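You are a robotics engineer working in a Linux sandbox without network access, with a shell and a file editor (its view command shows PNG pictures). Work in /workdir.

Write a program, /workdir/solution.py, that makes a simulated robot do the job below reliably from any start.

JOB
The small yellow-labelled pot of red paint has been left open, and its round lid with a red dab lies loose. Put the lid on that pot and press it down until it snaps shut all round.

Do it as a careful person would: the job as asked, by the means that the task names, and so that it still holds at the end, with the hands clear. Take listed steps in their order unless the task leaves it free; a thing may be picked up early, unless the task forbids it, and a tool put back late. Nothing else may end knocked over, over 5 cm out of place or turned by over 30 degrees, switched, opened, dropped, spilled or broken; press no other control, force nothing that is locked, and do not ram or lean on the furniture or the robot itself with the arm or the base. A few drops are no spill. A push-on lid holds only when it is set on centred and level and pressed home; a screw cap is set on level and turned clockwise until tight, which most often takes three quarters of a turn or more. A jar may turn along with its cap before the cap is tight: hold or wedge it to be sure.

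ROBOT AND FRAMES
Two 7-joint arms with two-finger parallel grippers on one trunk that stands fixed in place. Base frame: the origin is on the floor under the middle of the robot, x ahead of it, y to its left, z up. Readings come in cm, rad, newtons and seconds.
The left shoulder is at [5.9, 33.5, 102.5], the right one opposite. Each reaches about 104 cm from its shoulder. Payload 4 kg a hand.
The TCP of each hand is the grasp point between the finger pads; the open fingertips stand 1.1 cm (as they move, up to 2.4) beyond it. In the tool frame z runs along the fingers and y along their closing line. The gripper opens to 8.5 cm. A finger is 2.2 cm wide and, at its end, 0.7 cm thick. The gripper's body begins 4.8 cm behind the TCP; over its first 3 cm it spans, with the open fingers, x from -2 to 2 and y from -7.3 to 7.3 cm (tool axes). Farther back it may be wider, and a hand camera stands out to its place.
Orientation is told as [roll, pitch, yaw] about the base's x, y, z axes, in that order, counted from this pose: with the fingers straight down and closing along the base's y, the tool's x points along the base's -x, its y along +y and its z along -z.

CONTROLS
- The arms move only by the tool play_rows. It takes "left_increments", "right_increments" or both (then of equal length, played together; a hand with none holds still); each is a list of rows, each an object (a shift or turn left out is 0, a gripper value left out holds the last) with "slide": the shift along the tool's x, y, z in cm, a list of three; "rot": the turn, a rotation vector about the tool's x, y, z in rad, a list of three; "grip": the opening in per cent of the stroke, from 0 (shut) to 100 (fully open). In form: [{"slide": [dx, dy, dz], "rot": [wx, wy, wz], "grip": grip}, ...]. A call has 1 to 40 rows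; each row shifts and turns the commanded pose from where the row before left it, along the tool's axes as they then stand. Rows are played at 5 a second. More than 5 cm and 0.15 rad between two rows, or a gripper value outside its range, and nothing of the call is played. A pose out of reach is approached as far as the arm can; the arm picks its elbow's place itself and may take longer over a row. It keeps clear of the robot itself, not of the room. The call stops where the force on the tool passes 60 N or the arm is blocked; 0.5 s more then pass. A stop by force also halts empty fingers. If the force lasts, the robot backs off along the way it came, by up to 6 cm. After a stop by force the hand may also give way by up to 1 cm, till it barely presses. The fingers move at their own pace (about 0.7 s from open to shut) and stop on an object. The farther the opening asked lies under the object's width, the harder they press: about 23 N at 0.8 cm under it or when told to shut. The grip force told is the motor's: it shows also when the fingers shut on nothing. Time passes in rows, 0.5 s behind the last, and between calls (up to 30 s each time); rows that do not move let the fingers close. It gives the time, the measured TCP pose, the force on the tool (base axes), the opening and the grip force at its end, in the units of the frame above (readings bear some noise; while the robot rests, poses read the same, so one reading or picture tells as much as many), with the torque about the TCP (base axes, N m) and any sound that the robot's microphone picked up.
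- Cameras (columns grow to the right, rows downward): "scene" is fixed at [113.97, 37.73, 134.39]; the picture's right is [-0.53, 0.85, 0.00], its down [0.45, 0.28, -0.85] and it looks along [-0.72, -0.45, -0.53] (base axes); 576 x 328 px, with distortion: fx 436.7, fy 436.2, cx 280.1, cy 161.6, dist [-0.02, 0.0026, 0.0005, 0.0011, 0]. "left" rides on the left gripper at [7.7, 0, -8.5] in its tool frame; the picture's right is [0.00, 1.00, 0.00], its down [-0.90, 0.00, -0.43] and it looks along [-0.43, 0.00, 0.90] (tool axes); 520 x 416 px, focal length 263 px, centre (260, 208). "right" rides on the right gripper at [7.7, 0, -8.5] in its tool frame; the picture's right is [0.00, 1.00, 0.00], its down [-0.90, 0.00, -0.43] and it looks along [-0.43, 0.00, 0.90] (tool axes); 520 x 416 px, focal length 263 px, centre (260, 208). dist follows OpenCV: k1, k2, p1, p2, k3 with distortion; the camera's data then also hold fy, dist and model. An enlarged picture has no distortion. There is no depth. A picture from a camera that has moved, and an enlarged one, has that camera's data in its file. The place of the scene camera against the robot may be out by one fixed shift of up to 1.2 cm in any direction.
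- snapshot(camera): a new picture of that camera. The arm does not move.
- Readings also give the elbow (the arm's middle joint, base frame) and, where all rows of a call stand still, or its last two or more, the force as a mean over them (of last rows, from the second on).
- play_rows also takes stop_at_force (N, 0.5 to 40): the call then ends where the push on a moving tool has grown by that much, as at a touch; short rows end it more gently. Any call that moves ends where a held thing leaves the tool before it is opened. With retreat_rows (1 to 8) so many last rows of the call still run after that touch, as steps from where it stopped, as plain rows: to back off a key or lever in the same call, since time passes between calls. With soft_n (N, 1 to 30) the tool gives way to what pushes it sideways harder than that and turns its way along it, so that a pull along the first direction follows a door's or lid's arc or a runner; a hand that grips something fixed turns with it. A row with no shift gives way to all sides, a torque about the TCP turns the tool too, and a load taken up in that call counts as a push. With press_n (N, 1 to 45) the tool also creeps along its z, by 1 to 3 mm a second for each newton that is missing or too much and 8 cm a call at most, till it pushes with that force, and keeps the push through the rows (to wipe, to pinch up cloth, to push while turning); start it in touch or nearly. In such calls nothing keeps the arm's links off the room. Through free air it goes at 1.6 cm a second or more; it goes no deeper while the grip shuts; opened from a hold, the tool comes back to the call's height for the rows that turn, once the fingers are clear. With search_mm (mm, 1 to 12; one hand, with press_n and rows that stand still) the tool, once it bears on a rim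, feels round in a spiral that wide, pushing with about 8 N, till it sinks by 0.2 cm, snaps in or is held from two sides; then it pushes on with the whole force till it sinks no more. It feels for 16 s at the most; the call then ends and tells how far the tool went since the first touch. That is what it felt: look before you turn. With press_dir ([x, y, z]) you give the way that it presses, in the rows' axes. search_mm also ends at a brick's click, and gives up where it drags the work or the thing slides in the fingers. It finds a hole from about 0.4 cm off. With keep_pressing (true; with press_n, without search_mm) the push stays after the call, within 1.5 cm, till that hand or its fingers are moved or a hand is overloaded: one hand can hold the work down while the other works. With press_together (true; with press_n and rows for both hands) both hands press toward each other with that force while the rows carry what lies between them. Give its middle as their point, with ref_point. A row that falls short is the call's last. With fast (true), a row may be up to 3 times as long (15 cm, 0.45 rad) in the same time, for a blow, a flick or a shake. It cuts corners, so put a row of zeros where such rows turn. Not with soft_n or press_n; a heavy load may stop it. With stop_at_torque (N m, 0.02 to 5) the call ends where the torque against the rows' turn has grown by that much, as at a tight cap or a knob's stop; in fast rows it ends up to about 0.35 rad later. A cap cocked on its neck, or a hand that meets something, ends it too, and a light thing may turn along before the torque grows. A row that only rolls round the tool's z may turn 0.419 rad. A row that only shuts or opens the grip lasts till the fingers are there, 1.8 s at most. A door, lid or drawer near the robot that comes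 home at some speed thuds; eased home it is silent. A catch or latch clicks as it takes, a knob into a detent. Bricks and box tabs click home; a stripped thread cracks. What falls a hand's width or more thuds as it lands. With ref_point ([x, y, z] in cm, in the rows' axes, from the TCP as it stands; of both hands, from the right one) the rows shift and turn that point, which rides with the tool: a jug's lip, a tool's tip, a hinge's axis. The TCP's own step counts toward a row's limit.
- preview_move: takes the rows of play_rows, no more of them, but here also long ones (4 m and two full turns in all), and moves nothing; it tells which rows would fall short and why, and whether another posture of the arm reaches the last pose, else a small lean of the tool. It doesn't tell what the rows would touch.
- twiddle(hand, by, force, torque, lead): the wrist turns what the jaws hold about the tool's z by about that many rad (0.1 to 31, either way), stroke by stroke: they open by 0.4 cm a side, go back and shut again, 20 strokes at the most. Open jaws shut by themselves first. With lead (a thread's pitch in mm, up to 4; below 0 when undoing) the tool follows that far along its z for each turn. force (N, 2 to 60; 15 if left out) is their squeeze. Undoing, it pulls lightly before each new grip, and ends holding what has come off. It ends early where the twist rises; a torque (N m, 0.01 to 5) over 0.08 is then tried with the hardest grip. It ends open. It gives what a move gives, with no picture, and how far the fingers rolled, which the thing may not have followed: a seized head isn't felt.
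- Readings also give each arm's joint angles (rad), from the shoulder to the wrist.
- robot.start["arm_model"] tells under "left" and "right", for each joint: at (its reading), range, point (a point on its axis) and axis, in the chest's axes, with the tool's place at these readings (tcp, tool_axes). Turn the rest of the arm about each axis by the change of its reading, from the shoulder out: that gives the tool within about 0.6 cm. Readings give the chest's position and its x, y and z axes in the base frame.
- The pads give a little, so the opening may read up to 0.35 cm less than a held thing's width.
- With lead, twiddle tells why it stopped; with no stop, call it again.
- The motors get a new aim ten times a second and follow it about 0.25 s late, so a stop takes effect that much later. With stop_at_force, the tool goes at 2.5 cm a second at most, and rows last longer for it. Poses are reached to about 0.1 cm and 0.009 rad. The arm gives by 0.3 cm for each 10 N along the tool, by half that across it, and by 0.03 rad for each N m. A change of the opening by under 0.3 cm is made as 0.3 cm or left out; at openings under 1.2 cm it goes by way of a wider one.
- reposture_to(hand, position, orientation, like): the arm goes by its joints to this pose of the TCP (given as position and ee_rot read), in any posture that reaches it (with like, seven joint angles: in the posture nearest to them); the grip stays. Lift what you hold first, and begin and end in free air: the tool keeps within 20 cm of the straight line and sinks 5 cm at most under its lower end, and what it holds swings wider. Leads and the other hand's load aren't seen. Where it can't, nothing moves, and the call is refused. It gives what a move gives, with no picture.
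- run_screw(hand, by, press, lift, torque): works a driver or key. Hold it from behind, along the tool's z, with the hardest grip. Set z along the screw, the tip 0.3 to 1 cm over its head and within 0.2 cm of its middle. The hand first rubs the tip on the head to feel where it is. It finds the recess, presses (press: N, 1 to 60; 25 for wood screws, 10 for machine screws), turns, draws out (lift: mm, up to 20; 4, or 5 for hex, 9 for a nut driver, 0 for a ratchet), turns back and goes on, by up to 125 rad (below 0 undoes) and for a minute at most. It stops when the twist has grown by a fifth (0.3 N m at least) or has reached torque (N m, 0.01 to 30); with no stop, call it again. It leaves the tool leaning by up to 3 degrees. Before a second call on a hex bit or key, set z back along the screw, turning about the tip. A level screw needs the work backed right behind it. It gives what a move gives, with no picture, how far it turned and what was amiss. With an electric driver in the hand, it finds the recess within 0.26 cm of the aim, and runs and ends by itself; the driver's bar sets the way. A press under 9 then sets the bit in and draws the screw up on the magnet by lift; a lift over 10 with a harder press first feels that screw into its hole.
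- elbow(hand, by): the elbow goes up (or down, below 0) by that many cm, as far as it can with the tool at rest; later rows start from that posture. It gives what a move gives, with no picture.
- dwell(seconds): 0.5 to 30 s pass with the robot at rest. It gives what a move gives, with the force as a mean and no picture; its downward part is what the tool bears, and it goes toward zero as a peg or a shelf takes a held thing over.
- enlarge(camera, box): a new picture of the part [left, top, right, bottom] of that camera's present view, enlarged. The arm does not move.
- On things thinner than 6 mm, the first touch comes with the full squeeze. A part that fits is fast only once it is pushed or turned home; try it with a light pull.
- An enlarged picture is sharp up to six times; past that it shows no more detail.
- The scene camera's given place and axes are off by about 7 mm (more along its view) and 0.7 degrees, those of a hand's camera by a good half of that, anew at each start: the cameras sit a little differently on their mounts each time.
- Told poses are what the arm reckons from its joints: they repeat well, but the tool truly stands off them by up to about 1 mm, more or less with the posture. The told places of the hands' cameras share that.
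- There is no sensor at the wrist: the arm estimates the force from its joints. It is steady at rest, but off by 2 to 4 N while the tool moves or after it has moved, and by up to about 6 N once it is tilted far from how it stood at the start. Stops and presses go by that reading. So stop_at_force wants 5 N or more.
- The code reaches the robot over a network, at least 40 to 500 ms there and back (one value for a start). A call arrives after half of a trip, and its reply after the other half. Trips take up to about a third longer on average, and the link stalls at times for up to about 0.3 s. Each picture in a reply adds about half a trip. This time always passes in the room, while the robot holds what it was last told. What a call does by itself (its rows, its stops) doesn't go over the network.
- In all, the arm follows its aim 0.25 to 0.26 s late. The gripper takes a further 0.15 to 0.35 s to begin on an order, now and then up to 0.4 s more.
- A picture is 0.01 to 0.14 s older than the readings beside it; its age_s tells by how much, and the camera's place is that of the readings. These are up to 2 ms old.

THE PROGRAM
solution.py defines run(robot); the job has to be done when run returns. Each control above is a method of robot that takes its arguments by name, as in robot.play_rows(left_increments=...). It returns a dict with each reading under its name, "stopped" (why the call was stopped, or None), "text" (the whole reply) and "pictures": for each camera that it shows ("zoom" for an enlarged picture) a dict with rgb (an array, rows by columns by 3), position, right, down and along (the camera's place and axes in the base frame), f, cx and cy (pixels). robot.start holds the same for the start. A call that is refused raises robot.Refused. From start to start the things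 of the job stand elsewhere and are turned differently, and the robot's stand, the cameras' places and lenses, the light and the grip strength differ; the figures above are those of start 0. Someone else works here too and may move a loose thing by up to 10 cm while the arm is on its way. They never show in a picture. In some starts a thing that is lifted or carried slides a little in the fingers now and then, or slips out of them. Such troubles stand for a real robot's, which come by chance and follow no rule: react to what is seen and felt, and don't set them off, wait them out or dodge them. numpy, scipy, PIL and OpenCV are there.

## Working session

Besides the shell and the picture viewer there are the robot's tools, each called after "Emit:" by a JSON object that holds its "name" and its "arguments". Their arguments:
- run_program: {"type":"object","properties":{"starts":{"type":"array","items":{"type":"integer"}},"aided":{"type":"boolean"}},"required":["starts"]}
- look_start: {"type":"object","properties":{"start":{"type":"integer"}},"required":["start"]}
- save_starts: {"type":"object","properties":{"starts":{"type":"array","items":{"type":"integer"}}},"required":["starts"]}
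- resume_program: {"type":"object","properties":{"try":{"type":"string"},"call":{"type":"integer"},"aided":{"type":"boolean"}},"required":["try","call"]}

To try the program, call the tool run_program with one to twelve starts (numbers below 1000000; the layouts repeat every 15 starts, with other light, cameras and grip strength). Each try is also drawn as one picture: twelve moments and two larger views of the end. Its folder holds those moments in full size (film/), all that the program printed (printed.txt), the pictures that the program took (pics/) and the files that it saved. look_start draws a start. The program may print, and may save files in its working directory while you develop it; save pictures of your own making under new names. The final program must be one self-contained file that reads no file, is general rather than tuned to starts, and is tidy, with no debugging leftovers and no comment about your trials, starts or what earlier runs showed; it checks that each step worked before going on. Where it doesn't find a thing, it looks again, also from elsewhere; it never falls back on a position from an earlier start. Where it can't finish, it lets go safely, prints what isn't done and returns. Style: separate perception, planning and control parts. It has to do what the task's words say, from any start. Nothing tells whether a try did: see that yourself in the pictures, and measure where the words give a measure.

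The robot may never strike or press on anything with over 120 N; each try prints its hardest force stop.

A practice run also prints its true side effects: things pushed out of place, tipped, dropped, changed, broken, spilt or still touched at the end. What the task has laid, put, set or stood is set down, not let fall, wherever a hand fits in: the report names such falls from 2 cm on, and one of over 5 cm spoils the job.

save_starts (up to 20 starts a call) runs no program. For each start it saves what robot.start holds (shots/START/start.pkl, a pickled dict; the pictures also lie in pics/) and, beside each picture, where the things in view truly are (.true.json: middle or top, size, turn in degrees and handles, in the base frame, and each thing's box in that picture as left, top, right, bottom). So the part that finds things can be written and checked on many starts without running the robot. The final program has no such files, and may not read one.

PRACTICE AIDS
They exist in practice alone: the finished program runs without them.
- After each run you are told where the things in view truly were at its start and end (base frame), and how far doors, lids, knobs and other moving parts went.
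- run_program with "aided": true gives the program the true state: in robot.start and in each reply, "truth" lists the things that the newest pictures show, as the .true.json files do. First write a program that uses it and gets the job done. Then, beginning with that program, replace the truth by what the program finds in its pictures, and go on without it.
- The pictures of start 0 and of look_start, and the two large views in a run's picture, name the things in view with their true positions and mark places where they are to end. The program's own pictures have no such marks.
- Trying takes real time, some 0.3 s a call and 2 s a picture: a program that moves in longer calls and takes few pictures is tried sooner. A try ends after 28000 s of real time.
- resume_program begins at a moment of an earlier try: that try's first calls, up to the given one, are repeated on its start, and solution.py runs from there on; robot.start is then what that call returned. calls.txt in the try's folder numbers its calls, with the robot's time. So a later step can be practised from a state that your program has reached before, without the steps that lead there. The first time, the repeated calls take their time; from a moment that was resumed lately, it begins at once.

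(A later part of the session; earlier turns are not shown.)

Emit:
{"name": "run_program", "arguments": {"starts": [0,1,2,3,4,5,6,7,8,9,10,11], "aided": true}}

```text
start 0: the program ran to its end; ended at 58 s after 42 calls; force stops 0; side effects: none; picture: runs/006_start0/film.png
truly, at the start (base frame, cm): red paint pot middle [76.5, -7.2, 80.0], turned -111.0 degrees; gift tag middle [73.8, -36.5, 80.8], turned -82.0 degrees; folded apron middle [74.0, -33.6, 79.0], turned -90.0 degrees; plywood board middle [73.3, -32.9, 76.5], turned -93.0 degrees; red paint pot lid middle [72.0, 7.0, 76.4], turned -90.0 degrees
truly, at the end (base frame, cm): red paint pot middle [76.6, -7.2, 80.0], turned -111.0 degrees; red paint pot lid middle [76.8, -7.1, 82.8], turned -100.0 degrees; flowered beaker middle [94.7, -23.3, 81.1], turned -65.0 degrees; white paint brush middle [97.6, -22.7, 85.9], turned -78.0 degrees; folded apron middle [74.1, -33.6, 79.0], turned -90.0 degrees; plywood board middle [73.4, -32.9, 76.5], turned -93.0 degrees; gift tag middle [73.8, -36.5, 80.8], turned -82.0 degrees; flowered beaker middle [94.7, -33.8, 81.1], turned -69.0 degrees; small water tub middle [111.7, -11.8, 85.5], turned -76.0 degrees; round wax brush middle [103.5, 27.5, 83.9], turned -90.0 degrees; water cup middle [93.5, 33.5, 81.1], turned -90.0 degrees
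0 {'red paint pot lid': {'name': 'red paint pot lid', 'centre': [72.0, 7.0, 76.4], 'size': [7.0, 7.0, 0.8], 'yaw': -90.0, 'tilt': 0, 'foot_top_z': [76.0, 76.8]}, 'red paint pot': {'name': 'red paint pot', 'centre': [76.5, -7.2, 80.0], 'size': [7.2, 7.2, 5.8], 'yaw': -111.0, 'tilt': 0, 'foot_top_z': [77.1, 82.9]}}
tilt 0.3
  off [ 0.05 -0.05  0.84] stopped in row 9 (right hand): the force on the tool changed by as muc
touch drop 0.3 1.49 model 1.38 [0.3, -2.8, 1.4]
closed tcp [71.9   6.9  78.11] gap 6.96 23.0 lid [72.0, 6.9, 76.5] 1 [76.0, 77.0] pot [76.5, -7.2, 80.0] []
lifted tcp [71.88  6.95 86.66] gap 6.96 22.7 lid [72.0, 7.0, 85.0] 1 [84.5, 85.5] pot [76.5, -7.2, 80.0] []
beside tcp [68.88 -9.96 86.72] gap 6.96 22.8 lid [69.0, -9.9, 85.1] 1 [84.6, 85.6] pot [76.5, -7.2, 80.0] []
offset 0.15 +x
hover tcp [76.47 -7.1  85.72] gap 6.96 22.6 lid [76.6, -7.1, 84.1] 1 [83.6, 84.6] pot [76.5, -7.2, 80.0] []
  off [0.07 0.05 1.05] stopped in row 11 (right hand): the force on the tool changed by as mu
down tcp [76.59 -7.12 84.81] gap 6.96 23.2 lid [76.7, -7.1, 83.2] 1 [82.7, 83.7] pot [76.5, -7.2, 80.0] []
open tcp [76.59 -7.11 84.81] gap 8.48 0.0 lid [76.7, -7.1, 83.0] 0 [82.6, 83.4] pot [76.5, -7.2, 80.0] []
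up tcp [76.5  -7.07 88.89] gap 8.48 0.0 lid [76.7, -7.1, 83.0] 0 [82.6, 83.4] pot [76.5, -7.2, 80.0] []
  off [-0.03 -0.02  1.09] stopped in row 14 (right hand): the force on the tool changed by as mu
touch tcp [76.99 -7.   86.11] gap 0.0 13.0 lid [76.7, -7.1, 83.0] 0 [82.6, 83.4] pot [76.5, -7.2, 80.0] []
touch drop shut 0.3 2.71 model 2.62
press 10 [-0.8, -0.8, 8.8] tcp [77.01 -6.99 86.07] gap 0.0 13.5 lid [76.8, -7.1, 83.0] 0 [82.6, 83.4] pot [76.5, -7.2, 80.0] []
press 15 [-2.0, -2.9, 13.7] tcp [77.06 -6.96 85.89] gap 0.0 12.6 lid [76.8, -7.1, 82.8] 0 [82.4, 83.2] pot [76.5, -7.2, 80.0] []
press 20 [-4.6, -2.6, 20.4] tcp [77.1  -6.95 85.88] gap 0.0 12.8 lid [76.8, -7.1, 82.8] 0 [82.4, 83.2] pot [76.6, -7.2, 80.0] []
press 25 [-6.4, -4.4, 25.1] tcp [77.17 -6.93 85.88] gap 0.0 13.1 lid [76.9, -7.0, 82.8] 0 [82.4, 83.2] pot [76.6, -7.2, 80.0] []
  off [-0.23 -0.07 -2.31] 
end tcp [76.92 -7.02 87.66] gap 8.51 0.2 lid [76.8, -7.1, 82.8] 0 [82.5, 83.2] pot [76.6, -7.2, 80.0] []

start 1: the program crashed; ended at 6 s after 4 calls; force stops 0; side effects: none; picture: runs/006_start1/film.png
truly, at the start (base frame, cm): red paint pot middle [84.9, -17.4, 80.0], turned -103.0 degrees; gift tag middle [78.8, -41.5, 80.8], turned -82.0 degrees; folded apron middle [79.0, -38.6, 79.0], turned -90.0 degrees; plywood board middle [78.3, -37.9, 76.5], turned -93.0 degrees
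truly, at the end (base frame, cm): red paint pot middle [84.9, -17.4, 80.0], turned -103.0 degrees; gift tag middle [78.8, -41.5, 80.8], turned -82.0 degrees; folded apron middle [79.0, -38.6, 79.0], turned -90.0 degrees; plywood board middle [78.3, -37.9, 76.5], turned -93.0 degrees
  off [ 0.51 -8.07 -0.17] 
  off [ -7.49 -18.11   1.82] 
1 {'red paint pot': {'name': 'red paint pot', 'centre': [84.9, -17.4, 80.0], 'size': [7.2, 7.2, 5.8], 'yaw': -103.0, 'tilt': 0, 'foot_top_z': [77.1, 82.9]}}
Traceback (most recent call last):
  File "solution.py", line 101, in run
    lid,pot=top(LID),top(POT)
            ~~~^^^^^
  File "solution.py", line 92, in top
    def top(n): return np.array(T[n]['centre'][:2]+[T[n]['foot_top_z'][1]])
                                ~^^^
KeyError: 'red paint pot lid'

start 2: the program ran to its end; ended at 45 s after 42 calls; force stops 0; side effects: none; picture: runs/006_start2/film.png
truly, at the start (base frame, cm): red paint pot middle [74.7, -15.2, 80.0], turned 19.0 degrees; gift tag middle [73.8, -36.5, 80.8], turned -82.0 degrees; folded apron middle [74.0, -33.6, 79.0], turned -90.0 degrees; plywood board middle [73.3, -32.9, 76.5], turned -93.0 degrees; red paint pot lid middle [72.0, 7.0, 76.4], turned -90.0 degrees
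truly, at the end (base frame, cm): red paint pot middle [74.8, -15.2, 80.0], turned 20.0 degrees; red paint pot lid middle [74.8, -14.8, 83.0], turned -107.0 degrees; folded apron middle [74.1, -33.6, 79.0], turned -90.0 degrees; plywood board middle [73.4, -32.9, 76.5], turned -93.0 degrees; flowered beaker middle [94.7, -23.3, 81.1], turned -65.0 degrees; gift tag middle [73.8, -36.5, 80.8], turned -82.0 degrees; white paint brush middle [97.6, -22.7, 85.9], turned -78.0 degrees; flowered beaker middle [94.7, -33.8, 81.1], turned -69.0 degrees; pink-flecked paint brush middle [97.7, -33.7, 86.2], turned -90.0 degrees; flowered beaker middle [94.0, -43.0, 81.1], turned -73.0 degrees; small water tub middle [111.7, -11.8, 85.5], turned -76.0 degrees; flowered beaker middle [93.1, -53.2, 81.1], turned -77.0 degrees
2 {'red paint pot lid': {'name': 'red paint pot lid', 'centre': [72.0, 7.0, 76.4], 'size': [7.0, 7.0, 0.8], 'yaw': -90.0, 'tilt': 0, 'foot_top_z': [76.0, 76.8]}, 'red paint pot': {'name': 'red paint pot', 'centre': [74.7, -15.2, 80.0], 'size': [7.2, 7.2, 5.8], 'yaw': 19.0, 'tilt': 0, 'foot_top_z': [77.1, 82.9]}}
tilt 0.3
  off [ 0.   -0.02  0.71] stopped in row 10 (right hand): the force on the tool changed by as mu
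touch drop 0.3 1.36 model 1.38 [0.5, -0.2, 2.4]
closed tcp [71.85  6.92 77.97] gap 6.96 41.8 lid [72.0, 7.0, 76.5] 1 [76.0, 76.9] pot [74.7, -15.2, 80.0] []
lifted tcp [71.83  6.94 86.51] gap 6.96 41.1 lid [72.0, 7.0, 85.0] 1 [84.5, 85.5] pot [74.7, -15.2, 80.0] []
beside tcp [ 66.8  -17.22  86.51] gap 6.96 42.1 lid [67.0, -17.2, 85.0] 1 [84.5, 85.5] pot [74.7, -15.2, 80.0] []
offset 0.35 y
hover tcp [ 74.45 -14.8   85.52] gap 6.96 42.1 lid [74.6, -14.8, 84.0] 1 [83.5, 84.5] pot [74.7, -15.2, 80.0] []
  off [0.09 0.09 1.35] stopped in row 10 (right hand): the force on the tool changed by as mu
down tcp [ 74.52 -14.78  84.86] gap 6.96 41.3 lid [74.7, -14.8, 83.3] 1 [82.9, 83.8] pot [74.7, -15.2, 80.0] []
open tcp [ 74.43 -14.84  84.86] gap 8.52 0.1 lid [74.6, -14.8, 83.1] 6 [82.2, 83.9] pot [74.7, -15.2, 80.0] []
up tcp [ 74.45 -14.8   88.85] gap 8.52 0.1 lid [74.6, -14.8, 83.1] 6 [82.2, 83.9] pot [74.7, -15.2, 80.0] []
  off [-0.06 -0.05  0.52] stopped in row 15 (right hand): the force on the tool changed by as mu
touch tcp [ 74.87 -14.76  86.04] gap 0.0 33.9 lid [74.6, -14.8, 83.1] 6 [82.2, 83.9] pot [74.7, -15.2, 80.0] []
touch drop shut 0.3 2.14 model 2.62
press 10 [-0.4, 1.6, 9.0] tcp [ 74.96 -14.8   85.96] gap 0.0 31.5 lid [74.7, -14.9, 83.0] 5 [82.2, 83.8] pot [74.7, -15.2, 80.0] []
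press 15 [-2.3, 0.3, 14.8] tcp [ 75.   -14.8   85.93] gap 0.0 31.8 lid [74.7, -14.9, 83.0] 5 [82.2, 83.8] pot [74.7, -15.2, 80.0] []
press 20 [-4.2, -0.3, 19.3] tcp [ 75.03 -14.78  85.92] gap 0.0 31.8 lid [74.8, -14.8, 83.0] 5 [82.2, 83.8] pot [74.8, -15.2, 80.0] []
press 25 [-5.6, -0.4, 24.8] tcp [ 75.07 -14.76  85.91] gap 0.0 31.8 lid [74.8, -14.8, 83.0] 5 [82.2, 83.7] pot [74.8, -15.2, 80.0] []
  off [-0.24 -0.01 -2.11] 
end tcp [ 74.84 -14.75  87.81] gap 8.47 0.1 lid [74.8, -14.8, 83.0] 5 [82.3, 83.8] pot [74.8, -15.2, 80.0] []

start 3: the program ran to its end; ended at 55 s after 42 calls; force stops 0; side effects: none; picture: runs/006_start3/film.png
truly, at the start (base frame, cm): red paint pot middle [83.9, -8.5, 80.0], turned 109.0 degrees; red paint pot lid middle [77.0, 7.0, 76.4], turned -90.0 degrees
truly, at the end (base frame, cm): red paint pot middle [84.1, -8.5, 80.0], turned 109.0 degrees; red paint pot lid middle [84.6, -8.1, 83.0], turned -101.0 degrees; flowered beaker middle [99.7, -23.3, 81.1], turned -65.0 degrees; white paint brush middle [102.6, -22.7, 85.9], turned -78.0 degrees; folded apron middle [79.1, -33.6, 79.0], turned -90.0 degrees; plywood board middle [78.4, -32.9, 76.5], turned -93.0 degrees; gift tag middle [78.8, -36.5, 80.8], turned -82.0 degrees; small water tub middle [116.7, -11.8, 85.5], turned -76.0 degrees; round wax brush middle [108.5, 27.5, 83.9], turned -90.0 degrees; water cup middle [98.5, 33.5, 81.1], turned -90.0 degrees
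3 {'red paint pot lid': {'name': 'red paint pot lid', 'centre': [77.0, 7.0, 76.4], 'size': [7.0, 7.0, 0.8], 'yaw': -90.0, 'tilt': 0, 'foot_top_z': [76.0, 76.8]}, 'red paint pot': {'name': 'red paint pot', 'centre': [83.9, -8.5, 80.0], 'size': [7.2, 7.2, 5.8], 'yaw': 109.0, 'tilt': 0, 'foot_top_z': [77.1, 82.9]}}
tilt 0.4000000000000001
  off [-0.01 -0.05  0.77] stopped in row 10 (right hand): the force on the tool changed by as mu
touch drop 0.4000000000000001 1.47 model 1.44 [-1.1, -1.6, 0.0]
closed tcp [76.88  6.97 78.12] gap 6.96 20.7 lid [77.0, 7.0, 76.4] 1 [76.0, 76.8] pot [83.9, -8.5, 80.0] []
lifted tcp [76.87  6.91 86.6 ] gap 6.96 21.1 lid [77.0, 7.0, 84.9] 1 [84.5, 85.4] pot [83.9, -8.5, 80.0] []
beside tcp [ 76.1  -10.99  86.82] gap 6.96 20.7 lid [76.2, -10.9, 85.1] 1 [84.7, 85.6] pot [83.9, -8.5, 80.0] []
offset 0.5 +x
hover tcp [84.19 -8.38 85.8 ] gap 6.96 20.9 lid [84.3, -8.3, 84.1] 1 [83.7, 84.5] pot [83.9, -8.5, 80.0] []
  off [-0.02  0.03  1.1 ] stopped in row 12 (right hand): the force on the tool changed by as mu
down tcp [84.21 -8.39 84.9 ] gap 6.96 20.8 lid [84.4, -8.3, 83.2] 2 [82.7, 83.8] pot [83.9, -8.5, 80.0] []
open tcp [84.2  -8.38 84.89] gap 8.52 0.1 lid [84.3, -8.3, 83.1] 7 [82.1, 84.0] pot [83.9, -8.5, 80.0] []
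up tcp [84.16 -8.35 88.89] gap 8.52 0.1 lid [84.3, -8.3, 83.1] 7 [82.1, 84.0] pot [83.9, -8.5, 80.0] []
  off [ 0.02 -0.03  0.45] 
touch tcp [84.34 -8.32 86.09] gap 0.0 11.4 lid [84.4, -8.3, 83.1] 7 [82.1, 84.0] pot [83.9, -8.5, 80.0] []
touch drop shut 0.4200000000000001 2.09 model 2.64
press 10 [-5.0, -2.7, 9.3] tcp [84.39 -8.27 86.02] gap 0.0 11.0 lid [84.4, -8.3, 83.0] 8 [82.0, 84.1] pot [83.9, -8.5, 80.0] []
press 15 [-6.4, -3.2, 15.0] tcp [84.45 -8.21 85.99] gap 0.0 11.1 lid [84.5, -8.2, 83.0] 9 [81.8, 84.1] pot [84.0, -8.5, 80.0] []
press 20 [-8.9, -3.3, 19.8] tcp [84.52 -8.19 85.95] gap 0.0 11.0 lid [84.6, -8.1, 83.0] 9 [81.8, 84.1] pot [84.0, -8.5, 80.0] []
press 25 [-10.2, -3.7, 24.7] tcp [84.57 -8.15 85.96] gap 0.0 11.3 lid [84.6, -8.1, 83.0] 9 [81.8, 84.1] pot [84.1, -8.5, 80.0] []
  off [-0.26 -0.13 -2.91] 
end tcp [84.3  -8.33 87.03] gap 8.52 0.0 lid [84.6, -8.1, 83.0] 9 [81.9, 84.2] pot [84.1, -8.5, 80.0] []

start 4: the program ran to its end; ended at 48 s after 42 calls; force stops 0; side effects: none; picture: runs/006_start4/film.png
truly, at the start (base frame, cm): red paint pot middle [85.9, -10.1, 80.0], turned -112.0 degrees; red paint pot lid middle [77.0, 7.0, 76.4], turned -90.0 degrees; gift tag middle [78.8, -36.5, 80.8], turned -82.0 degrees; folded apron middle [79.0, -33.6, 79.0], turned -90.0 degrees; plywood board middle [78.3, -32.9, 76.5], turned -93.0 degrees
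truly, at the end (base frame, cm): red paint pot middle [86.0, -10.1, 80.0], turned -112.0 degrees; red paint pot lid middle [86.0, -10.1, 82.9], turned -99.0 degrees; flowered beaker middle [99.7, -23.3, 81.1], turned -65.0 degrees; folded apron middle [79.1, -33.6, 79.0], turned -90.0 degrees; plywood board middle [78.4, -32.9, 76.5], turned -93.0 degrees; small water tub middle [116.7, -11.8, 85.5], turned -76.0 degrees; round wax brush middle [108.5, 27.5, 83.9], turned -90.0 degrees
4 {'red paint pot lid': {'name': 'red paint pot lid', 'centre': [77.0, 7.0, 76.4], 'size': [7.0, 7.0, 0.8], 'yaw': -90.0, 'tilt': 0, 'foot_top_z': [76.0, 76.8]}, 'red paint pot': {'name': 'red paint pot', 'centre': [85.9, -10.1, 80.0], 'size': [7.2, 7.2, 5.8], 'yaw': -112.0, 'tilt': 0, 'foot_top_z': [77.1, 82.9]}}
tilt 0.4400000000000001
  off [-0.1   0.02  0.7 ] stopped in row 10 (right hand): the force on the tool changed by as mu
touch drop 0.4400000000000001 1.42 model 1.46 [-1.0, -3.9, 0.8]
closed tcp [76.77  6.96 77.99] gap 6.94 30.4 lid [76.9, 7.1, 76.5] 2 [75.9, 77.0] pot [85.9, -10.1, 80.0] []
lifted tcp [76.81  6.96 86.53] gap 6.94 30.8 lid [77.0, 7.1, 85.0] 2 [84.5, 85.6] pot [85.9, -10.1, 80.0] []
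beside tcp [ 78.08 -12.48  86.41] gap 6.94 31.1 lid [78.3, -12.4, 84.9] 2 [84.3, 85.5] pot [85.9, -10.1, 80.0] []
offset 0.15 -x
hover tcp [ 85.63 -10.22  85.49] gap 6.94 31.3 lid [85.8, -10.1, 84.0] 2 [83.4, 84.5] pot [85.9, -10.1, 80.0] []
  off [ 0.04 -0.03  1.37] stopped in row 9 (right hand): the force on the tool changed by as muc
down tcp [ 85.58 -10.27  84.8 ] gap 6.94 30.3 lid [85.8, -10.2, 83.3] 2 [82.7, 83.8] pot [85.9, -10.1, 80.0] []
open tcp [ 85.58 -10.27  84.8 ] gap 8.5 0.0 lid [85.8, -10.1, 83.0] 0 [82.6, 83.4] pot [85.8, -10.2, 80.0] []
up tcp [ 85.6  -10.21  88.85] gap 8.5 0.1 lid [85.8, -10.1, 83.0] 0 [82.6, 83.4] pot [85.8, -10.2, 80.0] []
  off [0.03 0.02 0.94] stopped in row 15 (right hand): the force on the tool changed by as mu
touch tcp [ 85.8  -10.09  85.98] gap 0.0 21.1 lid [85.9, -10.1, 83.0] 0 [82.6, 83.4] pot [85.8, -10.2, 80.0] []
touch drop shut 0.4400000000000001 2.58 model 2.64
press 10 [-2.2, -2.1, 8.7] tcp [ 85.81 -10.06  85.93] gap 0.0 21.0 lid [85.9, -10.1, 83.0] 0 [82.6, 83.4] pot [85.8, -10.2, 80.0] []
press 15 [-2.1, -2.6, 13.5] tcp [ 85.88 -10.03  85.82] gap 0.0 20.9 lid [86.0, -10.1, 82.9] 0 [82.5, 83.3] pot [86.0, -10.1, 80.0] ['heard: snap']
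press 20 [-5.1, -3.3, 19.1] tcp [ 85.91 -10.02  85.81] gap 0.0 21.4 lid [86.0, -10.1, 82.9] 0 [82.5, 83.3] pot [86.0, -10.1, 80.0] []
press 25 [-8.1, -4.4, 24.7] tcp [ 85.99 -10.02  85.8 ] gap 0.0 21.6 lid [86.1, -10.1, 82.9] 0 [82.5, 83.3] pot [86.1, -10.1, 80.0] []
  off [-0.25 -0.1  -2.52] 
end tcp [ 85.79 -10.08  87.1 ] gap 8.5 0.0 lid [86.0, -10.1, 82.9] 0 [82.5, 83.3] pot [86.0, -10.1, 80.0] []

start 5: the program ran to its end; ended at 52 s after 42 calls; force stops 0; side effects: none; picture: runs/006_start5/film.png
truly, at the start (base frame, cm): red paint pot middle [76.8, -13.3, 80.0], turned 64.0 degrees; gift tag middle [78.8, -36.5, 80.8], turned -82.0 degrees; folded apron middle [79.0, -33.6, 79.0], turned -90.0 degrees; plywood board middle [78.3, -32.9, 76.5], turned -93.0 degrees
truly, at the end (base frame, cm): red paint pot middle [76.9, -13.3, 80.0], turned 64.0 degrees; red paint pot lid middle [76.8, -13.0, 82.8], turned -103.0 degrees; folded apron middle [79.1, -33.6, 79.0], turned -90.0 degrees; plywood board middle [78.4, -32.9, 76.5], turned -93.0 degrees; flowered beaker middle [99.7, -23.3, 81.1], turned -65.0 degrees; white paint brush middle [102.6, -22.7, 85.9], turned -78.0 degrees; flowered beaker middle [99.7, -33.8, 81.1], turned -69.0 degrees; pink-flecked paint brush middle [102.7, -33.7, 86.2], turned -90.0 degrees; flowered beaker middle [99.0, -43.0, 81.1], turned -73.0 degrees; plain wooden paint brush middle [102.1, -42.3, 86.4], turned -76.0 degrees; small water tub middle [116.7, -11.8, 85.5], turned -76.0 degrees
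5 {'red paint pot': {'name': 'red paint pot', 'centre': [76.8, -13.3, 80.0], 'size': [7.2, 7.2, 5.8], 'yaw': 64.0, 'tilt': 0, 'foot_top_z': [77.1, 82.9]}, 'red paint pot lid': {'name': 'red paint pot lid', 'centre': [77.0, 7.0, 76.4], 'size': [7.0, 7.0, 0.8], 'yaw': -90.0, 'tilt': 0, 'foot_top_z': [76.0, 76.8]}}
tilt 0.39000000000000007
  off [-0.01 -0.    0.71] stopped in row 10 (right hand): the force on the tool changed by as mu
touch drop 0.39000000000000007 1.41 model 1.44 [-0.9, -1.5, 0.2]
closed tcp [76.86  6.96 78.01] gap 6.96 39.6 lid [77.0, 7.0, 76.4] 1 [76.0, 76.9] pot [76.8, -13.3, 80.0] []
lifted tcp [76.87  6.97 86.55] gap 6.96 40.1 lid [77.0, 7.1, 85.0] 1 [84.5, 85.4] pot [76.8, -13.3, 80.0] []
beside tcp [ 68.93 -15.61  86.65] gap 6.96 40.0 lid [69.1, -15.6, 85.1] 1 [84.6, 85.5] pot [76.8, -13.3, 80.0] []
offset 0.25 y
hover tcp [ 76.52 -13.15  85.69] gap 6.96 39.7 lid [76.7, -13.1, 84.1] 1 [83.7, 84.6] pot [76.8, -13.3, 80.0] []
  off [0.07 0.02 1.2 ] stopped in row 12 (right hand): the force on the tool changed by as mu
down tcp [ 76.64 -13.13  84.85] gap 6.96 39.6 lid [76.8, -13.1, 83.3] 1 [82.9, 83.7] pot [76.8, -13.3, 80.0] []
open tcp [ 76.51 -13.16  84.85] gap 8.52 0.0 lid [76.6, -13.1, 83.0] 0 [82.6, 83.4] pot [76.8, -13.3, 80.0] []
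up tcp [ 76.55 -13.15  88.88] gap 8.52 0.1 lid [76.6, -13.1, 83.0] 0 [82.6, 83.4] pot [76.8, -13.3, 80.0] []
  off [-0.04 -0.02  0.97] stopped in row 14 (right hand): the force on the tool changed by as mu
touch tcp [ 76.89 -13.03  85.99] gap 0.0 29.9 lid [76.7, -13.1, 83.0] 0 [82.6, 83.4] pot [76.8, -13.3, 80.0] []
touch drop shut 0.3 2.59 model 2.62
press 10 [-1.5, -2.7, 9.4] tcp [ 76.98 -12.98  85.94] gap 0.0 30.0 lid [76.8, -13.1, 83.0] 0 [82.6, 83.4] pot [76.8, -13.3, 80.0] []
press 15 [-3.4, -2.5, 14.0] tcp [ 77.02 -12.94  85.77] gap 0.0 29.9 lid [76.8, -13.0, 82.8] 0 [82.4, 83.2] pot [76.8, -13.3, 80.0] []
press 20 [-4.7, -3.5, 19.0] tcp [ 77.06 -12.93  85.76] gap 0.0 29.4 lid [76.9, -13.0, 82.8] 0 [82.4, 83.2] pot [76.8, -13.3, 80.0] []
press 25 [-7.1, -4.3, 24.5] tcp [ 77.12 -12.9   85.75] gap 0.0 30.0 lid [76.9, -13.0, 82.8] 0 [82.4, 83.2] pot [76.9, -13.3, 80.0] []
  off [-0.28 -0.1  -2.5 ] 
end tcp [ 76.88 -13.01  87.23] gap 8.48 0.1 lid [76.8, -13.0, 82.8] 0 [82.5, 83.2] pot [76.9, -13.3, 80.0] []

start 6: the program ran to its end; ended at 52 s after 42 calls; force stops 0; side effects: none; picture: runs/006_start6/film.png
truly, at the start (base frame, cm): red paint pot middle [74.6, -10.7, 80.0], turned -76.0 degrees; red paint pot lid middle [82.0, 12.0, 76.4], turned -90.0 degrees
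truly, at the end (base frame, cm): red paint pot middle [74.6, -10.7, 80.0], turned -76.0 degrees; red paint pot lid middle [82.3, 12.2, 76.4], turned -87.0 degrees; water cup middle [103.5, 38.5, 81.1], turned -90.0 degrees; flowered beaker middle [104.7, -18.3, 81.1], turned -65.0 degrees; white paint brush middle [107.6, -17.7, 85.9], turned -78.0 degrees; plywood board middle [83.3, -27.9, 76.5], turned -93.0 degrees; folded apron middle [84.1, -28.6, 79.0], turned -90.0 degrees; gift tag middle [83.8, -31.5, 80.8], turned -82.0 degrees; small water tub middle [121.7, -6.8, 85.5], turned -76.0 degrees
6 {'red paint pot lid': {'name': 'red paint pot lid', 'centre': [82.0, 12.0, 76.4], 'size': [7.0, 7.0, 0.8], 'yaw': -90.0, 'tilt': 0, 'foot_top_z': [76.0, 76.8]}, 'red paint pot': {'name': 'red paint pot', 'centre': [74.6, -10.7, 80.0], 'size': [7.2, 7.2, 5.8], 'yaw': -76.0, 'tilt': 0, 'foot_top_z': [77.1, 82.9]}}
tilt 0.6200000000000003
  off [-0.03  0.02  0.76] stopped in row 10 (right hand): the force on the tool changed by as mu
touch drop 0.6200000000000003 1.5 model 1.53 [-1.5, 0.2, 0.5]
closed tcp [81.79 11.91 77.98] gap 6.97 25.0 lid [82.0, 12.0, 76.4] 0 [76.0, 76.8] pot [74.6, -10.7, 80.0] []
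  off [-0.09 -0.01 -0.1 ] stopped in row 4 (right hand): the held thing left the tool; the comma
lifted tcp [81.7  11.9  86.45] gap 5.51 0.1 lid [82.1, 12.1, 76.4] 0 [76.0, 76.8] pot [74.6, -10.7, 80.0] []
beside tcp [ 66.47 -13.27  95.22] gap 5.51 0.1 lid [82.1, 12.1, 76.4] 0 [76.0, 76.8] pot [74.6, -10.7, 80.0] []
offset 0.35 +x
hover tcp [ 74.4  -10.68  94.16] gap 5.51 0.1 lid [82.1, 12.1, 76.4] 0 [76.0, 76.8] pot [74.6, -10.7, 80.0] []
down tcp [ 74.48 -10.64  92.13] gap 5.51 0.1 lid [82.1, 12.1, 76.4] 0 [76.0, 76.8] pot [74.6, -10.7, 80.0] []
open tcp [ 74.48 -10.64  92.13] gap 8.53 0.0 lid [82.1, 12.1, 76.4] 0 [76.0, 76.8] pot [74.6, -10.7, 80.0] []
up tcp [ 74.53 -10.66  96.26] gap 8.53 0.0 lid [82.1, 12.1, 76.4] 0 [76.0, 76.8] pot [74.6, -10.7, 80.0] []
  off [0.13 0.05 0.93] stopped in row 14 (right hand): the force on the tool changed by as mu
touch tcp [81.85 11.92 79.33] gap 0.0 14.6 lid [82.1, 12.1, 76.4] 0 [76.0, 76.8] pot [74.6, -10.7, 80.0] []
touch drop shut 0.6000000000000003 2.53 model 2.6
press 10 [-4.9, -1.9, 9.3] tcp [81.87 11.95 79.28] gap 0.0 14.8 lid [82.1, 12.1, 76.4] 0 [76.0, 76.8] pot [74.6, -10.7, 80.0] []
press 15 [-8.1, -3.8, 14.8] tcp [81.97 11.99 79.27] gap 0.0 15.4 lid [82.2, 12.1, 76.4] 0 [76.0, 76.8] pot [74.6, -10.7, 80.0] []
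press 20 [-9.4, -4.6, 19.2] tcp [82.02 12.05 79.23] gap 0.0 15.3 lid [82.3, 12.2, 76.4] 0 [76.0, 76.7] pot [74.6, -10.7, 80.0] []
press 25 [-11.3, -5.3, 24.0] tcp [82.12 12.09 79.23] gap 0.0 15.1 lid [82.4, 12.3, 76.4] 0 [76.0, 76.7] pot [74.6, -10.7, 80.0] []
  off [-0.33 -0.18 -2.91] 
end tcp [81.73 11.87 80.29] gap 8.53 0.1 lid [82.3, 12.2, 76.4] 0 [76.0, 76.8] pot [74.6, -10.7, 80.0] []

start 7: the program ran to its end; ended at 46 s after 42 calls; force stops 0; side effects: none; picture: runs/006_start7/film.png
truly, at the start (base frame, cm): red paint pot middle [83.2, -12.7, 80.0], turned -69.0 degrees
truly, at the end (base frame, cm): red paint pot middle [83.3, -12.7, 80.0], turned -69.0 degrees; red paint pot lid middle [82.7, -12.8, 83.0], turned -100.0 degrees; flowered beaker middle [94.7, -28.3, 81.1], turned -65.0 degrees; white paint brush middle [97.6, -27.7, 85.9], turned -78.0 degrees; folded apron middle [74.1, -38.6, 79.0], turned -90.0 degrees; plywood board middle [73.4, -37.9, 76.5], turned -93.0 degrees; small water tub middle [111.7, -16.8, 85.5], turned -76.0 degrees; flowered beaker middle [94.7, -38.8, 81.1], turned -69.0 degrees; pink-flecked paint brush middle [97.7, -38.7, 86.2], turned -90.0 degrees; gift tag middle [73.8, -41.5, 80.8], turned -82.0 degrees; plain wooden paint brush middle [97.1, -47.3, 86.4], turned -76.0 degrees; flowered beaker middle [94.0, -48.0, 81.1], turned -73.0 degrees; round wax brush middle [103.5, 22.5, 83.9], turned -90.0 degrees; water cup middle [93.5, 28.5, 81.1], turned -90.0 degrees
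7 {'red paint pot': {'name': 'red paint pot', 'centre': [83.2, -12.7, 80.0], 'size': [7.2, 7.2, 5.8], 'yaw': -69.0, 'tilt': 0, 'foot_top_z': [77.1, 82.9]}, 'red paint pot lid': {'name': 'red paint pot lid', 'centre': [72.0, 2.0, 76.4], 'size': [7.0, 7.0, 0.8], 'yaw': -90.0, 'tilt': 0, 'foot_top_z': [76.0, 76.8]}}
tilt 0.34
  off [ 0.01 -0.04  0.69] stopped in row 9 (right hand): the force on the tool changed by as muc
touch drop 0.34 1.37 model 1.4 [0.6, 0.1, 2.1]
closed tcp [71.9   1.95 77.97] gap 6.9 38.9 lid [72.0, 2.0, 76.4] 1 [76.0, 76.9] pot [83.2, -12.7, 80.0] []
lifted tcp [71.9   1.98 86.49] gap 6.9 38.5 lid [72.0, 2.0, 85.0] 1 [84.5, 85.4] pot [83.2, -12.7, 80.0] []
beside tcp [ 75.4  -14.79  86.64] gap 6.9 39.0 lid [75.5, -14.7, 85.1] 1 [84.6, 85.6] pot [83.2, -12.7, 80.0] []
offset 0.5 -x
hover tcp [ 82.66 -12.78  85.62] gap 6.9 38.6 lid [82.7, -12.7, 84.1] 1 [83.6, 84.6] pot [83.2, -12.7, 80.0] []
  off [0.   0.02 1.25] stopped in row 10 (right hand): the force on the tool changed by as mu
down tcp [ 82.62 -12.81  84.84] gap 6.9 39.1 lid [82.7, -12.7, 83.3] 1 [82.8, 83.8] pot [83.2, -12.7, 80.0] []
open tcp [ 82.63 -12.81  84.84] gap 8.46 0.1 lid [82.7, -12.8, 83.1] 8 [82.1, 84.0] pot [83.2, -12.7, 80.0] []
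up tcp [ 82.6  -12.83  88.89] gap 8.46 0.0 lid [82.7, -12.8, 83.1] 8 [82.1, 84.0] pot [83.2, -12.7, 80.0] []
  off [0.05 0.01 0.38] stopped in row 15 (right hand): the force on the tool changed by as mu
touch tcp [ 83.   -12.72  86.01] gap 0.0 28.7 lid [82.6, -12.8, 83.0] 9 [82.0, 84.1] pot [83.2, -12.7, 80.0] []
touch drop shut 0.33 1.91 model 2.63
press 10 [-2.1, 1.1, 9.4] tcp [ 83.04 -12.7   85.95] gap 0.0 28.9 lid [82.7, -12.8, 83.0] 9 [82.0, 84.1] pot [83.2, -12.7, 80.0] []
press 15 [-4.8, 0.3, 14.9] tcp [ 83.09 -12.68  85.92] gap 0.0 29.1 lid [82.7, -12.8, 83.0] 9 [81.9, 84.0] pot [83.2, -12.7, 80.0] []
press 20 [-4.5, -0.5, 19.1] tcp [ 83.2  -12.7   85.92] gap 0.0 28.9 lid [82.8, -12.8, 83.0] 8 [82.0, 84.0] pot [83.3, -12.7, 80.0] []
press 25 [-6.5, -1.3, 24.9] tcp [ 83.23 -12.69  85.9 ] gap 0.0 28.4 lid [82.9, -12.8, 83.0] 8 [81.9, 84.0] pot [83.3, -12.7, 80.0] []
  off [-0.23 -0.04 -2.42] 
end tcp [ 83.   -12.71  87.55] gap 8.5 0.1 lid [82.7, -12.8, 83.0] 9 [82.0, 84.1] pot [83.3, -12.7, 80.0] []

start 8: the program ran to its end; ended at 44 s after 42 calls; force stops 0; side effects: none; picture: runs/006_start8/film.png
truly, at the start (base frame, cm): red paint pot middle [85.6, -15.0, 80.0], turned -165.0 degrees; gift tag middle [83.8, -41.5, 80.8], turned -82.0 degrees; folded apron middle [84.1, -38.6, 79.0], turned -90.0 degrees; plywood board middle [83.3, -37.9, 76.5], turned -93.0 degrees
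truly, at the end (base frame, cm): red paint pot middle [85.8, -14.9, 80.0], turned -165.0 degrees; red paint pot lid middle [85.9, -14.9, 83.0], turned -107.0 degrees; flowered beaker middle [104.7, -28.3, 81.1], turned -65.0 degrees; folded apron middle [84.1, -38.6, 79.0], turned -90.0 degrees; plywood board middle [83.4, -37.9, 76.5], turned -93.0 degrees; gift tag middle [83.8, -41.5, 80.8], turned -82.0 degrees; flowered beaker middle [104.7, -38.8, 81.1], turned -69.0 degrees; small water tub middle [121.7, -16.8, 85.5], turned -76.0 degrees
8 {'red paint pot': {'name': 'red paint pot', 'centre': [85.6, -15.0, 80.0], 'size': [7.2, 7.2, 5.8], 'yaw': -165.0, 'tilt': 0, 'foot_top_z': [77.1, 82.9]}, 'red paint pot lid': {'name': 'red paint pot lid', 'centre': [82.0, 2.0, 76.4], 'size': [7.0, 7.0, 0.8], 'yaw': -90.0, 'tilt': 0, 'foot_top_z': [76.0, 76.8]}}
tilt 0.46000000000000013
  off [ 0.07 -0.04  0.74] stopped in row 10 (right hand): the force on the tool changed by as mu
touch drop 0.46000000000000013 1.46 model 1.47 [-1.5, -2.0, 0.3]
closed tcp [81.95  1.97 78.03] gap 6.96 43.9 lid [82.0, 2.0, 76.4] 0 [76.0, 76.8] pot [85.6, -15.0, 80.0] []
lifted tcp [81.94  1.98 86.61] gap 6.96 43.7 lid [82.0, 2.0, 85.0] 0 [84.6, 85.3] pot [85.6, -15.0, 80.0] []
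beside tcp [ 77.74 -16.81  86.78] gap 6.91 43.5 lid [77.8, -16.8, 85.0] 1 [84.6, 85.4] pot [85.6, -15.0, 80.0] []
offset 0.15 y
  off [-0.07  0.03 -0.01] stopped in row 3 (right hand): the held thing left the tool; the comma
hover tcp [ 85.38 -14.85  85.76] gap 5.35 0.0 lid [85.6, -15.0, 83.0] 0 [82.6, 83.4] pot [85.6, -15.0, 80.0] ['heard: snap']
  off [0.02 0.01 1.9 ] stopped in row 6 (right hand): the force on the tool changed by as muc
down tcp [ 85.45 -14.83  85.7 ] gap 5.35 0.2 lid [85.7, -15.0, 83.0] 0 [82.6, 83.4] pot [85.6, -15.0, 80.0] []
open tcp [ 85.44 -14.82  85.68] gap 8.52 0.2 lid [85.7, -15.0, 83.0] 0 [82.6, 83.4] pot [85.6, -15.0, 80.0] []
up tcp [ 85.45 -14.88  89.73] gap 8.52 0.0 lid [85.7, -15.0, 83.0] 0 [82.6, 83.4] pot [85.6, -15.0, 80.0] []
  off [-0.03 -0.01  1.  ] stopped in row 14 (right hand): the force on the tool changed by as mu
touch tcp [ 85.75 -14.99  86.04] gap 0.0 34.9 lid [85.7, -15.0, 83.0] 0 [82.6, 83.4] pot [85.7, -15.0, 80.0] []
touch drop shut 0.4000000000000001 2.64 model 2.64
press 10 [-3.6, -2.0, 8.8] tcp [ 85.76 -14.99  86.  ] gap 0.0 33.6 lid [85.7, -15.0, 83.0] 0 [82.6, 83.4] pot [85.7, -15.0, 80.0] []
press 15 [-6.6, -2.8, 14.2] tcp [ 85.8  -14.97  85.96] gap 0.0 34.1 lid [85.8, -15.0, 83.0] 0 [82.6, 83.4] pot [85.7, -15.0, 80.0] []
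press 20 [-7.3, -3.0, 19.0] tcp [ 85.89 -14.96  85.95] gap 0.0 33.6 lid [85.9, -14.9, 83.0] 0 [82.6, 83.4] pot [85.8, -14.9, 80.0] []
press 25 [-10.7, -3.6, 24.7] tcp [ 85.94 -14.92  85.94] gap 0.0 34.0 lid [85.9, -14.9, 83.0] 0 [82.6, 83.4] pot [85.9, -14.9, 80.0] []
  off [-0.24 -0.06 -2.84] 
end tcp [ 85.73 -15.03  87.16] gap 8.47 0.0 lid [85.9, -14.9, 83.0] 0 [82.6, 83.4] pot [85.8, -14.9, 80.0] []

start 9: the program ran to its end; ended at 60 s after 42 calls; force stops 0; side effects: none; picture: runs/006_start9/film.png
truly, at the start (base frame, cm): red paint pot middle [76.7, -14.7, 80.0], turned -7.0 degrees; red paint pot lid middle [72.0, 7.0, 76.4], turned -90.0 degrees
truly, at the end (base frame, cm): red paint pot middle [76.9, -14.6, 80.0], turned -7.0 degrees; red paint pot lid middle [77.3, -14.6, 83.0], turned -105.0 degrees; flowered beaker middle [94.7, -23.3, 81.1], turned -65.0 degrees; folded apron middle [74.1, -33.6, 79.0], turned -90.0 degrees; plywood board middle [73.4, -32.9, 76.5], turned -93.0 degrees; gift tag middle [73.8, -36.5, 80.8], turned -82.0 degrees; flowered beaker middle [94.7, -33.8, 81.1], turned -69.0 degrees; small water tub middle [111.7, -11.8, 85.5], turned -76.0 degrees
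9 {'red paint pot lid': {'name': 'red paint pot lid', 'centre': [72.0, 7.0, 76.4], 'size': [7.0, 7.0, 0.8], 'yaw': -90.0, 'tilt': 0, 'foot_top_z': [76.0, 76.8]}, 'red paint pot': {'name': 'red paint pot', 'centre': [76.7, -14.7, 80.0], 'size': [7.2, 7.2, 5.8], 'yaw': -7.0, 'tilt': 0, 'foot_top_z': [77.1, 82.9]}}
tilt 0.3
  off [ 0.01 -0.05  0.73] stopped in row 10 (right hand): the force on the tool changed by as mu
touch drop 0.3 1.38 model 1.38 [-0.9, -2.1, 1.4]
closed tcp [71.91  6.88 78.04] gap 6.96 33.7 lid [72.0, 6.9, 76.5] 2 [75.9, 77.1] pot [76.7, -14.7, 80.0] []
lifted tcp [71.89  6.87 86.57] gap 6.96 34.1 lid [72.0, 6.9, 85.0] 2 [84.5, 85.6] pot [76.7, -14.7, 80.0] []
beside tcp [ 68.84 -16.67  86.51] gap 6.96 34.0 lid [69.0, -16.7, 85.0] 3 [84.4, 85.6] pot [76.7, -14.7, 80.0] []
offset 0.25 +x
hover tcp [ 76.88 -14.6   85.5 ] gap 6.96 33.8 lid [77.0, -14.6, 84.0] 3 [83.4, 84.6] pot [76.7, -14.7, 80.0] []
  off [0.11 0.06 1.26] stopped in row 10 (right hand): the force on the tool changed by as mu
down tcp [ 76.94 -14.57  84.73] gap 6.96 34.4 lid [77.1, -14.6, 83.2] 2 [82.7, 83.8] pot [76.7, -14.7, 80.0] []
open tcp [ 76.86 -14.62  84.73] gap 8.53 0.1 lid [77.0, -14.6, 83.1] 5 [82.3, 83.8] pot [76.7, -14.7, 80.0] []
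up tcp [ 76.87 -14.61  88.78] gap 8.53 0.1 lid [77.0, -14.6, 83.1] 5 [82.3, 83.8] pot [76.7, -14.7, 80.0] []
  off [-0.08 -0.05  0.63] stopped in row 15 (right hand): the force on the tool changed by as mu
touch tcp [ 77.25 -14.56  86.05] gap 0.0 23.8 lid [77.0, -14.6, 83.1] 5 [82.3, 83.8] pot [76.7, -14.7, 80.0] []
touch drop shut 0.3 2.25 model 2.62
press 10 [-2.0, -0.6, 9.4] tcp [ 77.36 -14.57  85.96] gap 0.0 23.8 lid [77.1, -14.6, 83.0] 7 [82.1, 83.9] pot [76.7, -14.7, 80.0] []
press 15 [-3.5, -0.7, 14.8] tcp [ 77.4  -14.58  85.93] gap 0.0 24.2 lid [77.2, -14.6, 83.0] 7 [82.1, 83.9] pot [76.8, -14.7, 80.0] []
press 20 [-5.9, -1.4, 20.2] tcp [ 77.48 -14.56  85.91] gap 0.0 24.6 lid [77.3, -14.6, 83.0] 7 [82.1, 83.9] pot [76.8, -14.6, 80.0] []
press 25 [-6.6, -1.7, 24.5] tcp [ 77.53 -14.56  85.9 ] gap 0.0 23.6 lid [77.4, -14.6, 83.0] 7 [82.1, 83.9] pot [76.9, -14.6, 80.0] []
  off [-0.34  0.03 -2.23] 
end tcp [ 77.25 -14.54  87.61] gap 8.53 0.1 lid [77.3, -14.6, 83.0] 7 [82.1, 83.9] pot [76.9, -14.6, 80.0] []

start 10: the program ran to its end; ended at 50 s after 42 calls; force stops 0; side effects: none; picture: runs/006_start10/film.png
truly, at the start (base frame, cm): red paint pot middle [85.6, -7.8, 80.0], turned 117.0 degrees; red paint pot lid middle [82.0, 12.0, 76.4], turned -90.0 degrees
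truly, at the end (base frame, cm): red paint pot middle [85.6, -7.8, 80.0], turned 117.0 degrees; red paint pot lid middle [85.6, -7.8, 82.9], turned -102.0 degrees; folded apron middle [84.1, -28.6, 79.0], turned -90.0 degrees; plywood board middle [83.4, -27.9, 76.5], turned -93.0 degrees; flowered beaker middle [104.7, -18.3, 81.1], turned -65.0 degrees; gift tag middle [83.8, -31.5, 80.8], turned -82.0 degrees; small water tub middle [121.7, -6.8, 85.5], turned -76.0 degrees
10 {'red paint pot lid': {'name': 'red paint pot lid', 'centre': [82.0, 12.0, 76.4], 'size': [7.0, 7.0, 0.8], 'yaw': -90.0, 'tilt': 0, 'foot_top_z': [76.0, 76.8]}, 'red paint pot': {'name': 'red paint pot', 'centre': [85.6, -7.8, 80.0], 'size': [7.2, 7.2, 5.8], 'yaw': 117.0, 'tilt': 0, 'foot_top_z': [77.1, 82.9]}}
tilt 0.6200000000000003
  off [0.03 0.07 0.8 ] stopped in row 10 (right hand): the force on the tool changed by as mu
touch drop 0.6200000000000003 1.54 model 1.53 [-0.9, -1.7, 1.7]
closed tcp [81.82 11.9  78.07] gap 6.97 43.9 lid [82.0, 12.0, 76.4] 1 [76.0, 76.9] pot [85.6, -7.8, 80.0] []
lifted tcp [81.79 11.94 86.61] gap 6.97 43.9 lid [82.0, 12.0, 85.0] 1 [84.5, 85.4] pot [85.6, -7.8, 80.0] []
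beside tcp [ 77.7  -10.31  86.74] gap 6.97 43.3 lid [77.9, -10.3, 85.1] 1 [84.7, 85.5] pot [85.6, -7.8, 80.0] []
offset 0.35 -x
hover tcp [85.04 -7.94 85.76] gap 6.97 43.8 lid [85.3, -7.9, 84.1] 1 [83.7, 84.5] pot [85.6, -7.8, 80.0] []
  off [-0.02 -0.01  1.21] stopped in row 10 (right hand): the force on the tool changed by as mu
down tcp [85.03 -7.93 84.92] gap 6.97 43.9 lid [85.2, -7.9, 83.3] 1 [82.8, 83.7] pot [85.6, -7.8, 80.0] []
open tcp [85.02 -7.93 84.92] gap 8.53 0.0 lid [85.2, -7.9, 83.1] 6 [82.2, 83.9] pot [85.6, -7.8, 80.0] []
up tcp [85.04 -7.92 88.95] gap 8.53 0.1 lid [85.2, -7.9, 83.1] 6 [82.2, 83.9] pot [85.6, -7.8, 80.0] []
  off [0.01 0.03 0.51] 
touch tcp [85.16 -7.89 86.05] gap 0.0 33.9 lid [85.3, -7.9, 83.0] 5 [82.2, 83.8] pot [85.6, -7.8, 80.0] []
touch drop shut 0.4500000000000001 2.25 model 2.64
press 10 [-4.2, -1.9, 9.6] tcp [85.21 -7.9  86.01] gap 0.0 33.5 lid [85.3, -7.9, 83.0] 5 [82.2, 83.8] pot [85.6, -7.8, 80.0] []
press 15 [-5.6, -3.0, 14.6] tcp [85.26 -7.89 86.01] gap 0.0 33.9 lid [85.4, -7.9, 83.0] 5 [82.2, 83.8] pot [85.7, -7.8, 80.0] []
press 20 [-7.0, -2.5, 18.8] tcp [85.37 -7.84 85.8 ] gap 0.0 33.5 lid [85.5, -7.8, 82.8] 0 [82.4, 83.2] pot [85.7, -7.8, 80.0] []
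press 25 [-3.8, -3.4, 23.5] tcp [85.65 -7.79 85.85] gap 0.0 34.0 lid [85.8, -7.8, 82.9] 0 [82.5, 83.3] pot [85.8, -7.8, 80.0] ['heard: snap']
  off [-0.47 -0.12 -2.93] 
end tcp [85.1  -7.94 86.93] gap 8.53 0.0 lid [85.6, -7.8, 82.9] 0 [82.5, 83.3] pot [85.6, -7.8, 80.0] []

start 11: the program ran to its end; ended at 51 s after 42 calls; force stops 0; side effects: none; picture: runs/006_start11/film.png
truly, at the start (base frame, cm): red paint pot middle [81.8, -15.6, 80.0], turned -59.0 degrees
truly, at the end (base frame, cm): red paint pot middle [82.0, -15.6, 80.0], turned -59.0 degrees; red paint pot lid middle [82.0, -15.0, 83.0], turned -104.0 degrees; folded apron middle [84.1, -33.6, 79.0], turned -90.0 degrees; plywood board middle [83.4, -32.9, 76.5], turned -93.0 degrees; gift tag middle [83.8, -36.5, 80.8], turned -82.0 degrees; flowered beaker middle [104.7, -33.8, 81.1], turned -69.0 degrees; small water tub middle [121.7, -11.8, 85.5], turned -76.0 degrees
11 {'red paint pot': {'name': 'red paint pot', 'centre': [81.8, -15.6, 80.0], 'size': [7.2, 7.2, 5.8], 'yaw': -59.0, 'tilt': 0, 'foot_top_z': [77.1, 82.9]}, 'red paint pot lid': {'name': 'red paint pot lid', 'centre': [82.0, 7.0, 76.4], 'size': [7.0, 7.0, 0.8], 'yaw': -90.0, 'tilt': 0, 'foot_top_z': [76.0, 76.8]}}
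tilt 0.5300000000000002
  off [ 0.06 -0.    0.75] stopped in row 10 (right hand): the force on the tool changed by as mu
touch drop 0.5300000000000002 1.49 model 1.51 [-1.0, -3.1, 2.2]
closed tcp [81.84  6.89 78.07] gap 6.93 37.7 lid [82.0, 7.0, 76.4] 0 [76.0, 76.8] pot [81.8, -15.6, 80.0] []
lifted tcp [81.84  6.96 86.57] gap 6.93 37.9 lid [82.0, 7.0, 84.3] 3 [83.7, 85.0] pot [81.8, -15.6, 80.0] []
beside tcp [ 73.85 -17.46  87.14] gap 6.93 37.5 lid [74.0, -17.4, 84.9] 3 [84.2, 85.6] pot [81.8, -15.6, 80.0] []
offset 0.5 y
hover tcp [ 81.55 -15.13  86.12] gap 6.93 37.6 lid [81.7, -15.1, 83.9] 3 [83.2, 84.5] pot [81.8, -15.6, 80.0] []
  off [-0.03  0.01  1.47] stopped in row 7 (right hand): the force on the tool changed by as muc
down tcp [ 81.59 -15.13  85.64] gap 6.93 38.2 lid [81.7, -15.1, 83.4] 3 [82.8, 84.1] pot [81.8, -15.6, 80.0] []
open tcp [ 81.58 -15.13  85.62] gap 8.53 0.0 lid [81.7, -15.1, 83.1] 8 [82.1, 84.1] pot [81.8, -15.6, 80.0] []
up tcp [ 81.55 -15.09  89.63] gap 8.53 0.1 lid [81.7, -15.1, 83.1] 8 [82.1, 84.1] pot [81.8, -15.6, 80.0] []
  off [-0.1   0.02  0.37] stopped in row 15 (right hand): the force on the tool changed by as mu
touch tcp [ 81.93 -15.    86.09] gap 0.0 27.8 lid [81.7, -15.1, 83.1] 7 [82.2, 84.0] pot [81.8, -15.6, 80.0] []
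touch drop shut 0.3 2.09 model 2.62
press 10 [-0.8, -2.9, 8.9] tcp [ 81.99 -14.99  86.  ] gap 0.0 27.4 lid [81.8, -15.1, 83.0] 8 [82.0, 84.0] pot [81.8, -15.6, 80.0] []
press 15 [-1.8, -2.9, 13.5] tcp [ 82.1  -14.98  85.98] gap 0.0 27.9 lid [81.9, -15.1, 83.0] 8 [82.0, 84.0] pot [81.9, -15.6, 80.0] []
press 20 [-3.2, -3.6, 18.7] tcp [ 82.13 -14.96  85.95] gap 0.0 27.8 lid [81.9, -15.0, 83.0] 8 [82.0, 84.0] pot [82.0, -15.6, 80.0] []
press 25 [-3.9, -4.8, 24.3] tcp [ 82.23 -14.96  85.93] gap 0.0 28.4 lid [82.0, -15.0, 83.0] 8 [82.0, 84.0] pot [82.1, -15.6, 80.0] []
  off [-0.26 -0.04 -2.42] 
end tcp [ 81.95 -15.    87.52] gap 8.53 0.1 lid [82.0, -15.0, 83.0] 9 [82.0, 84.1] pot [82.0, -15.6, 80.0] []
```

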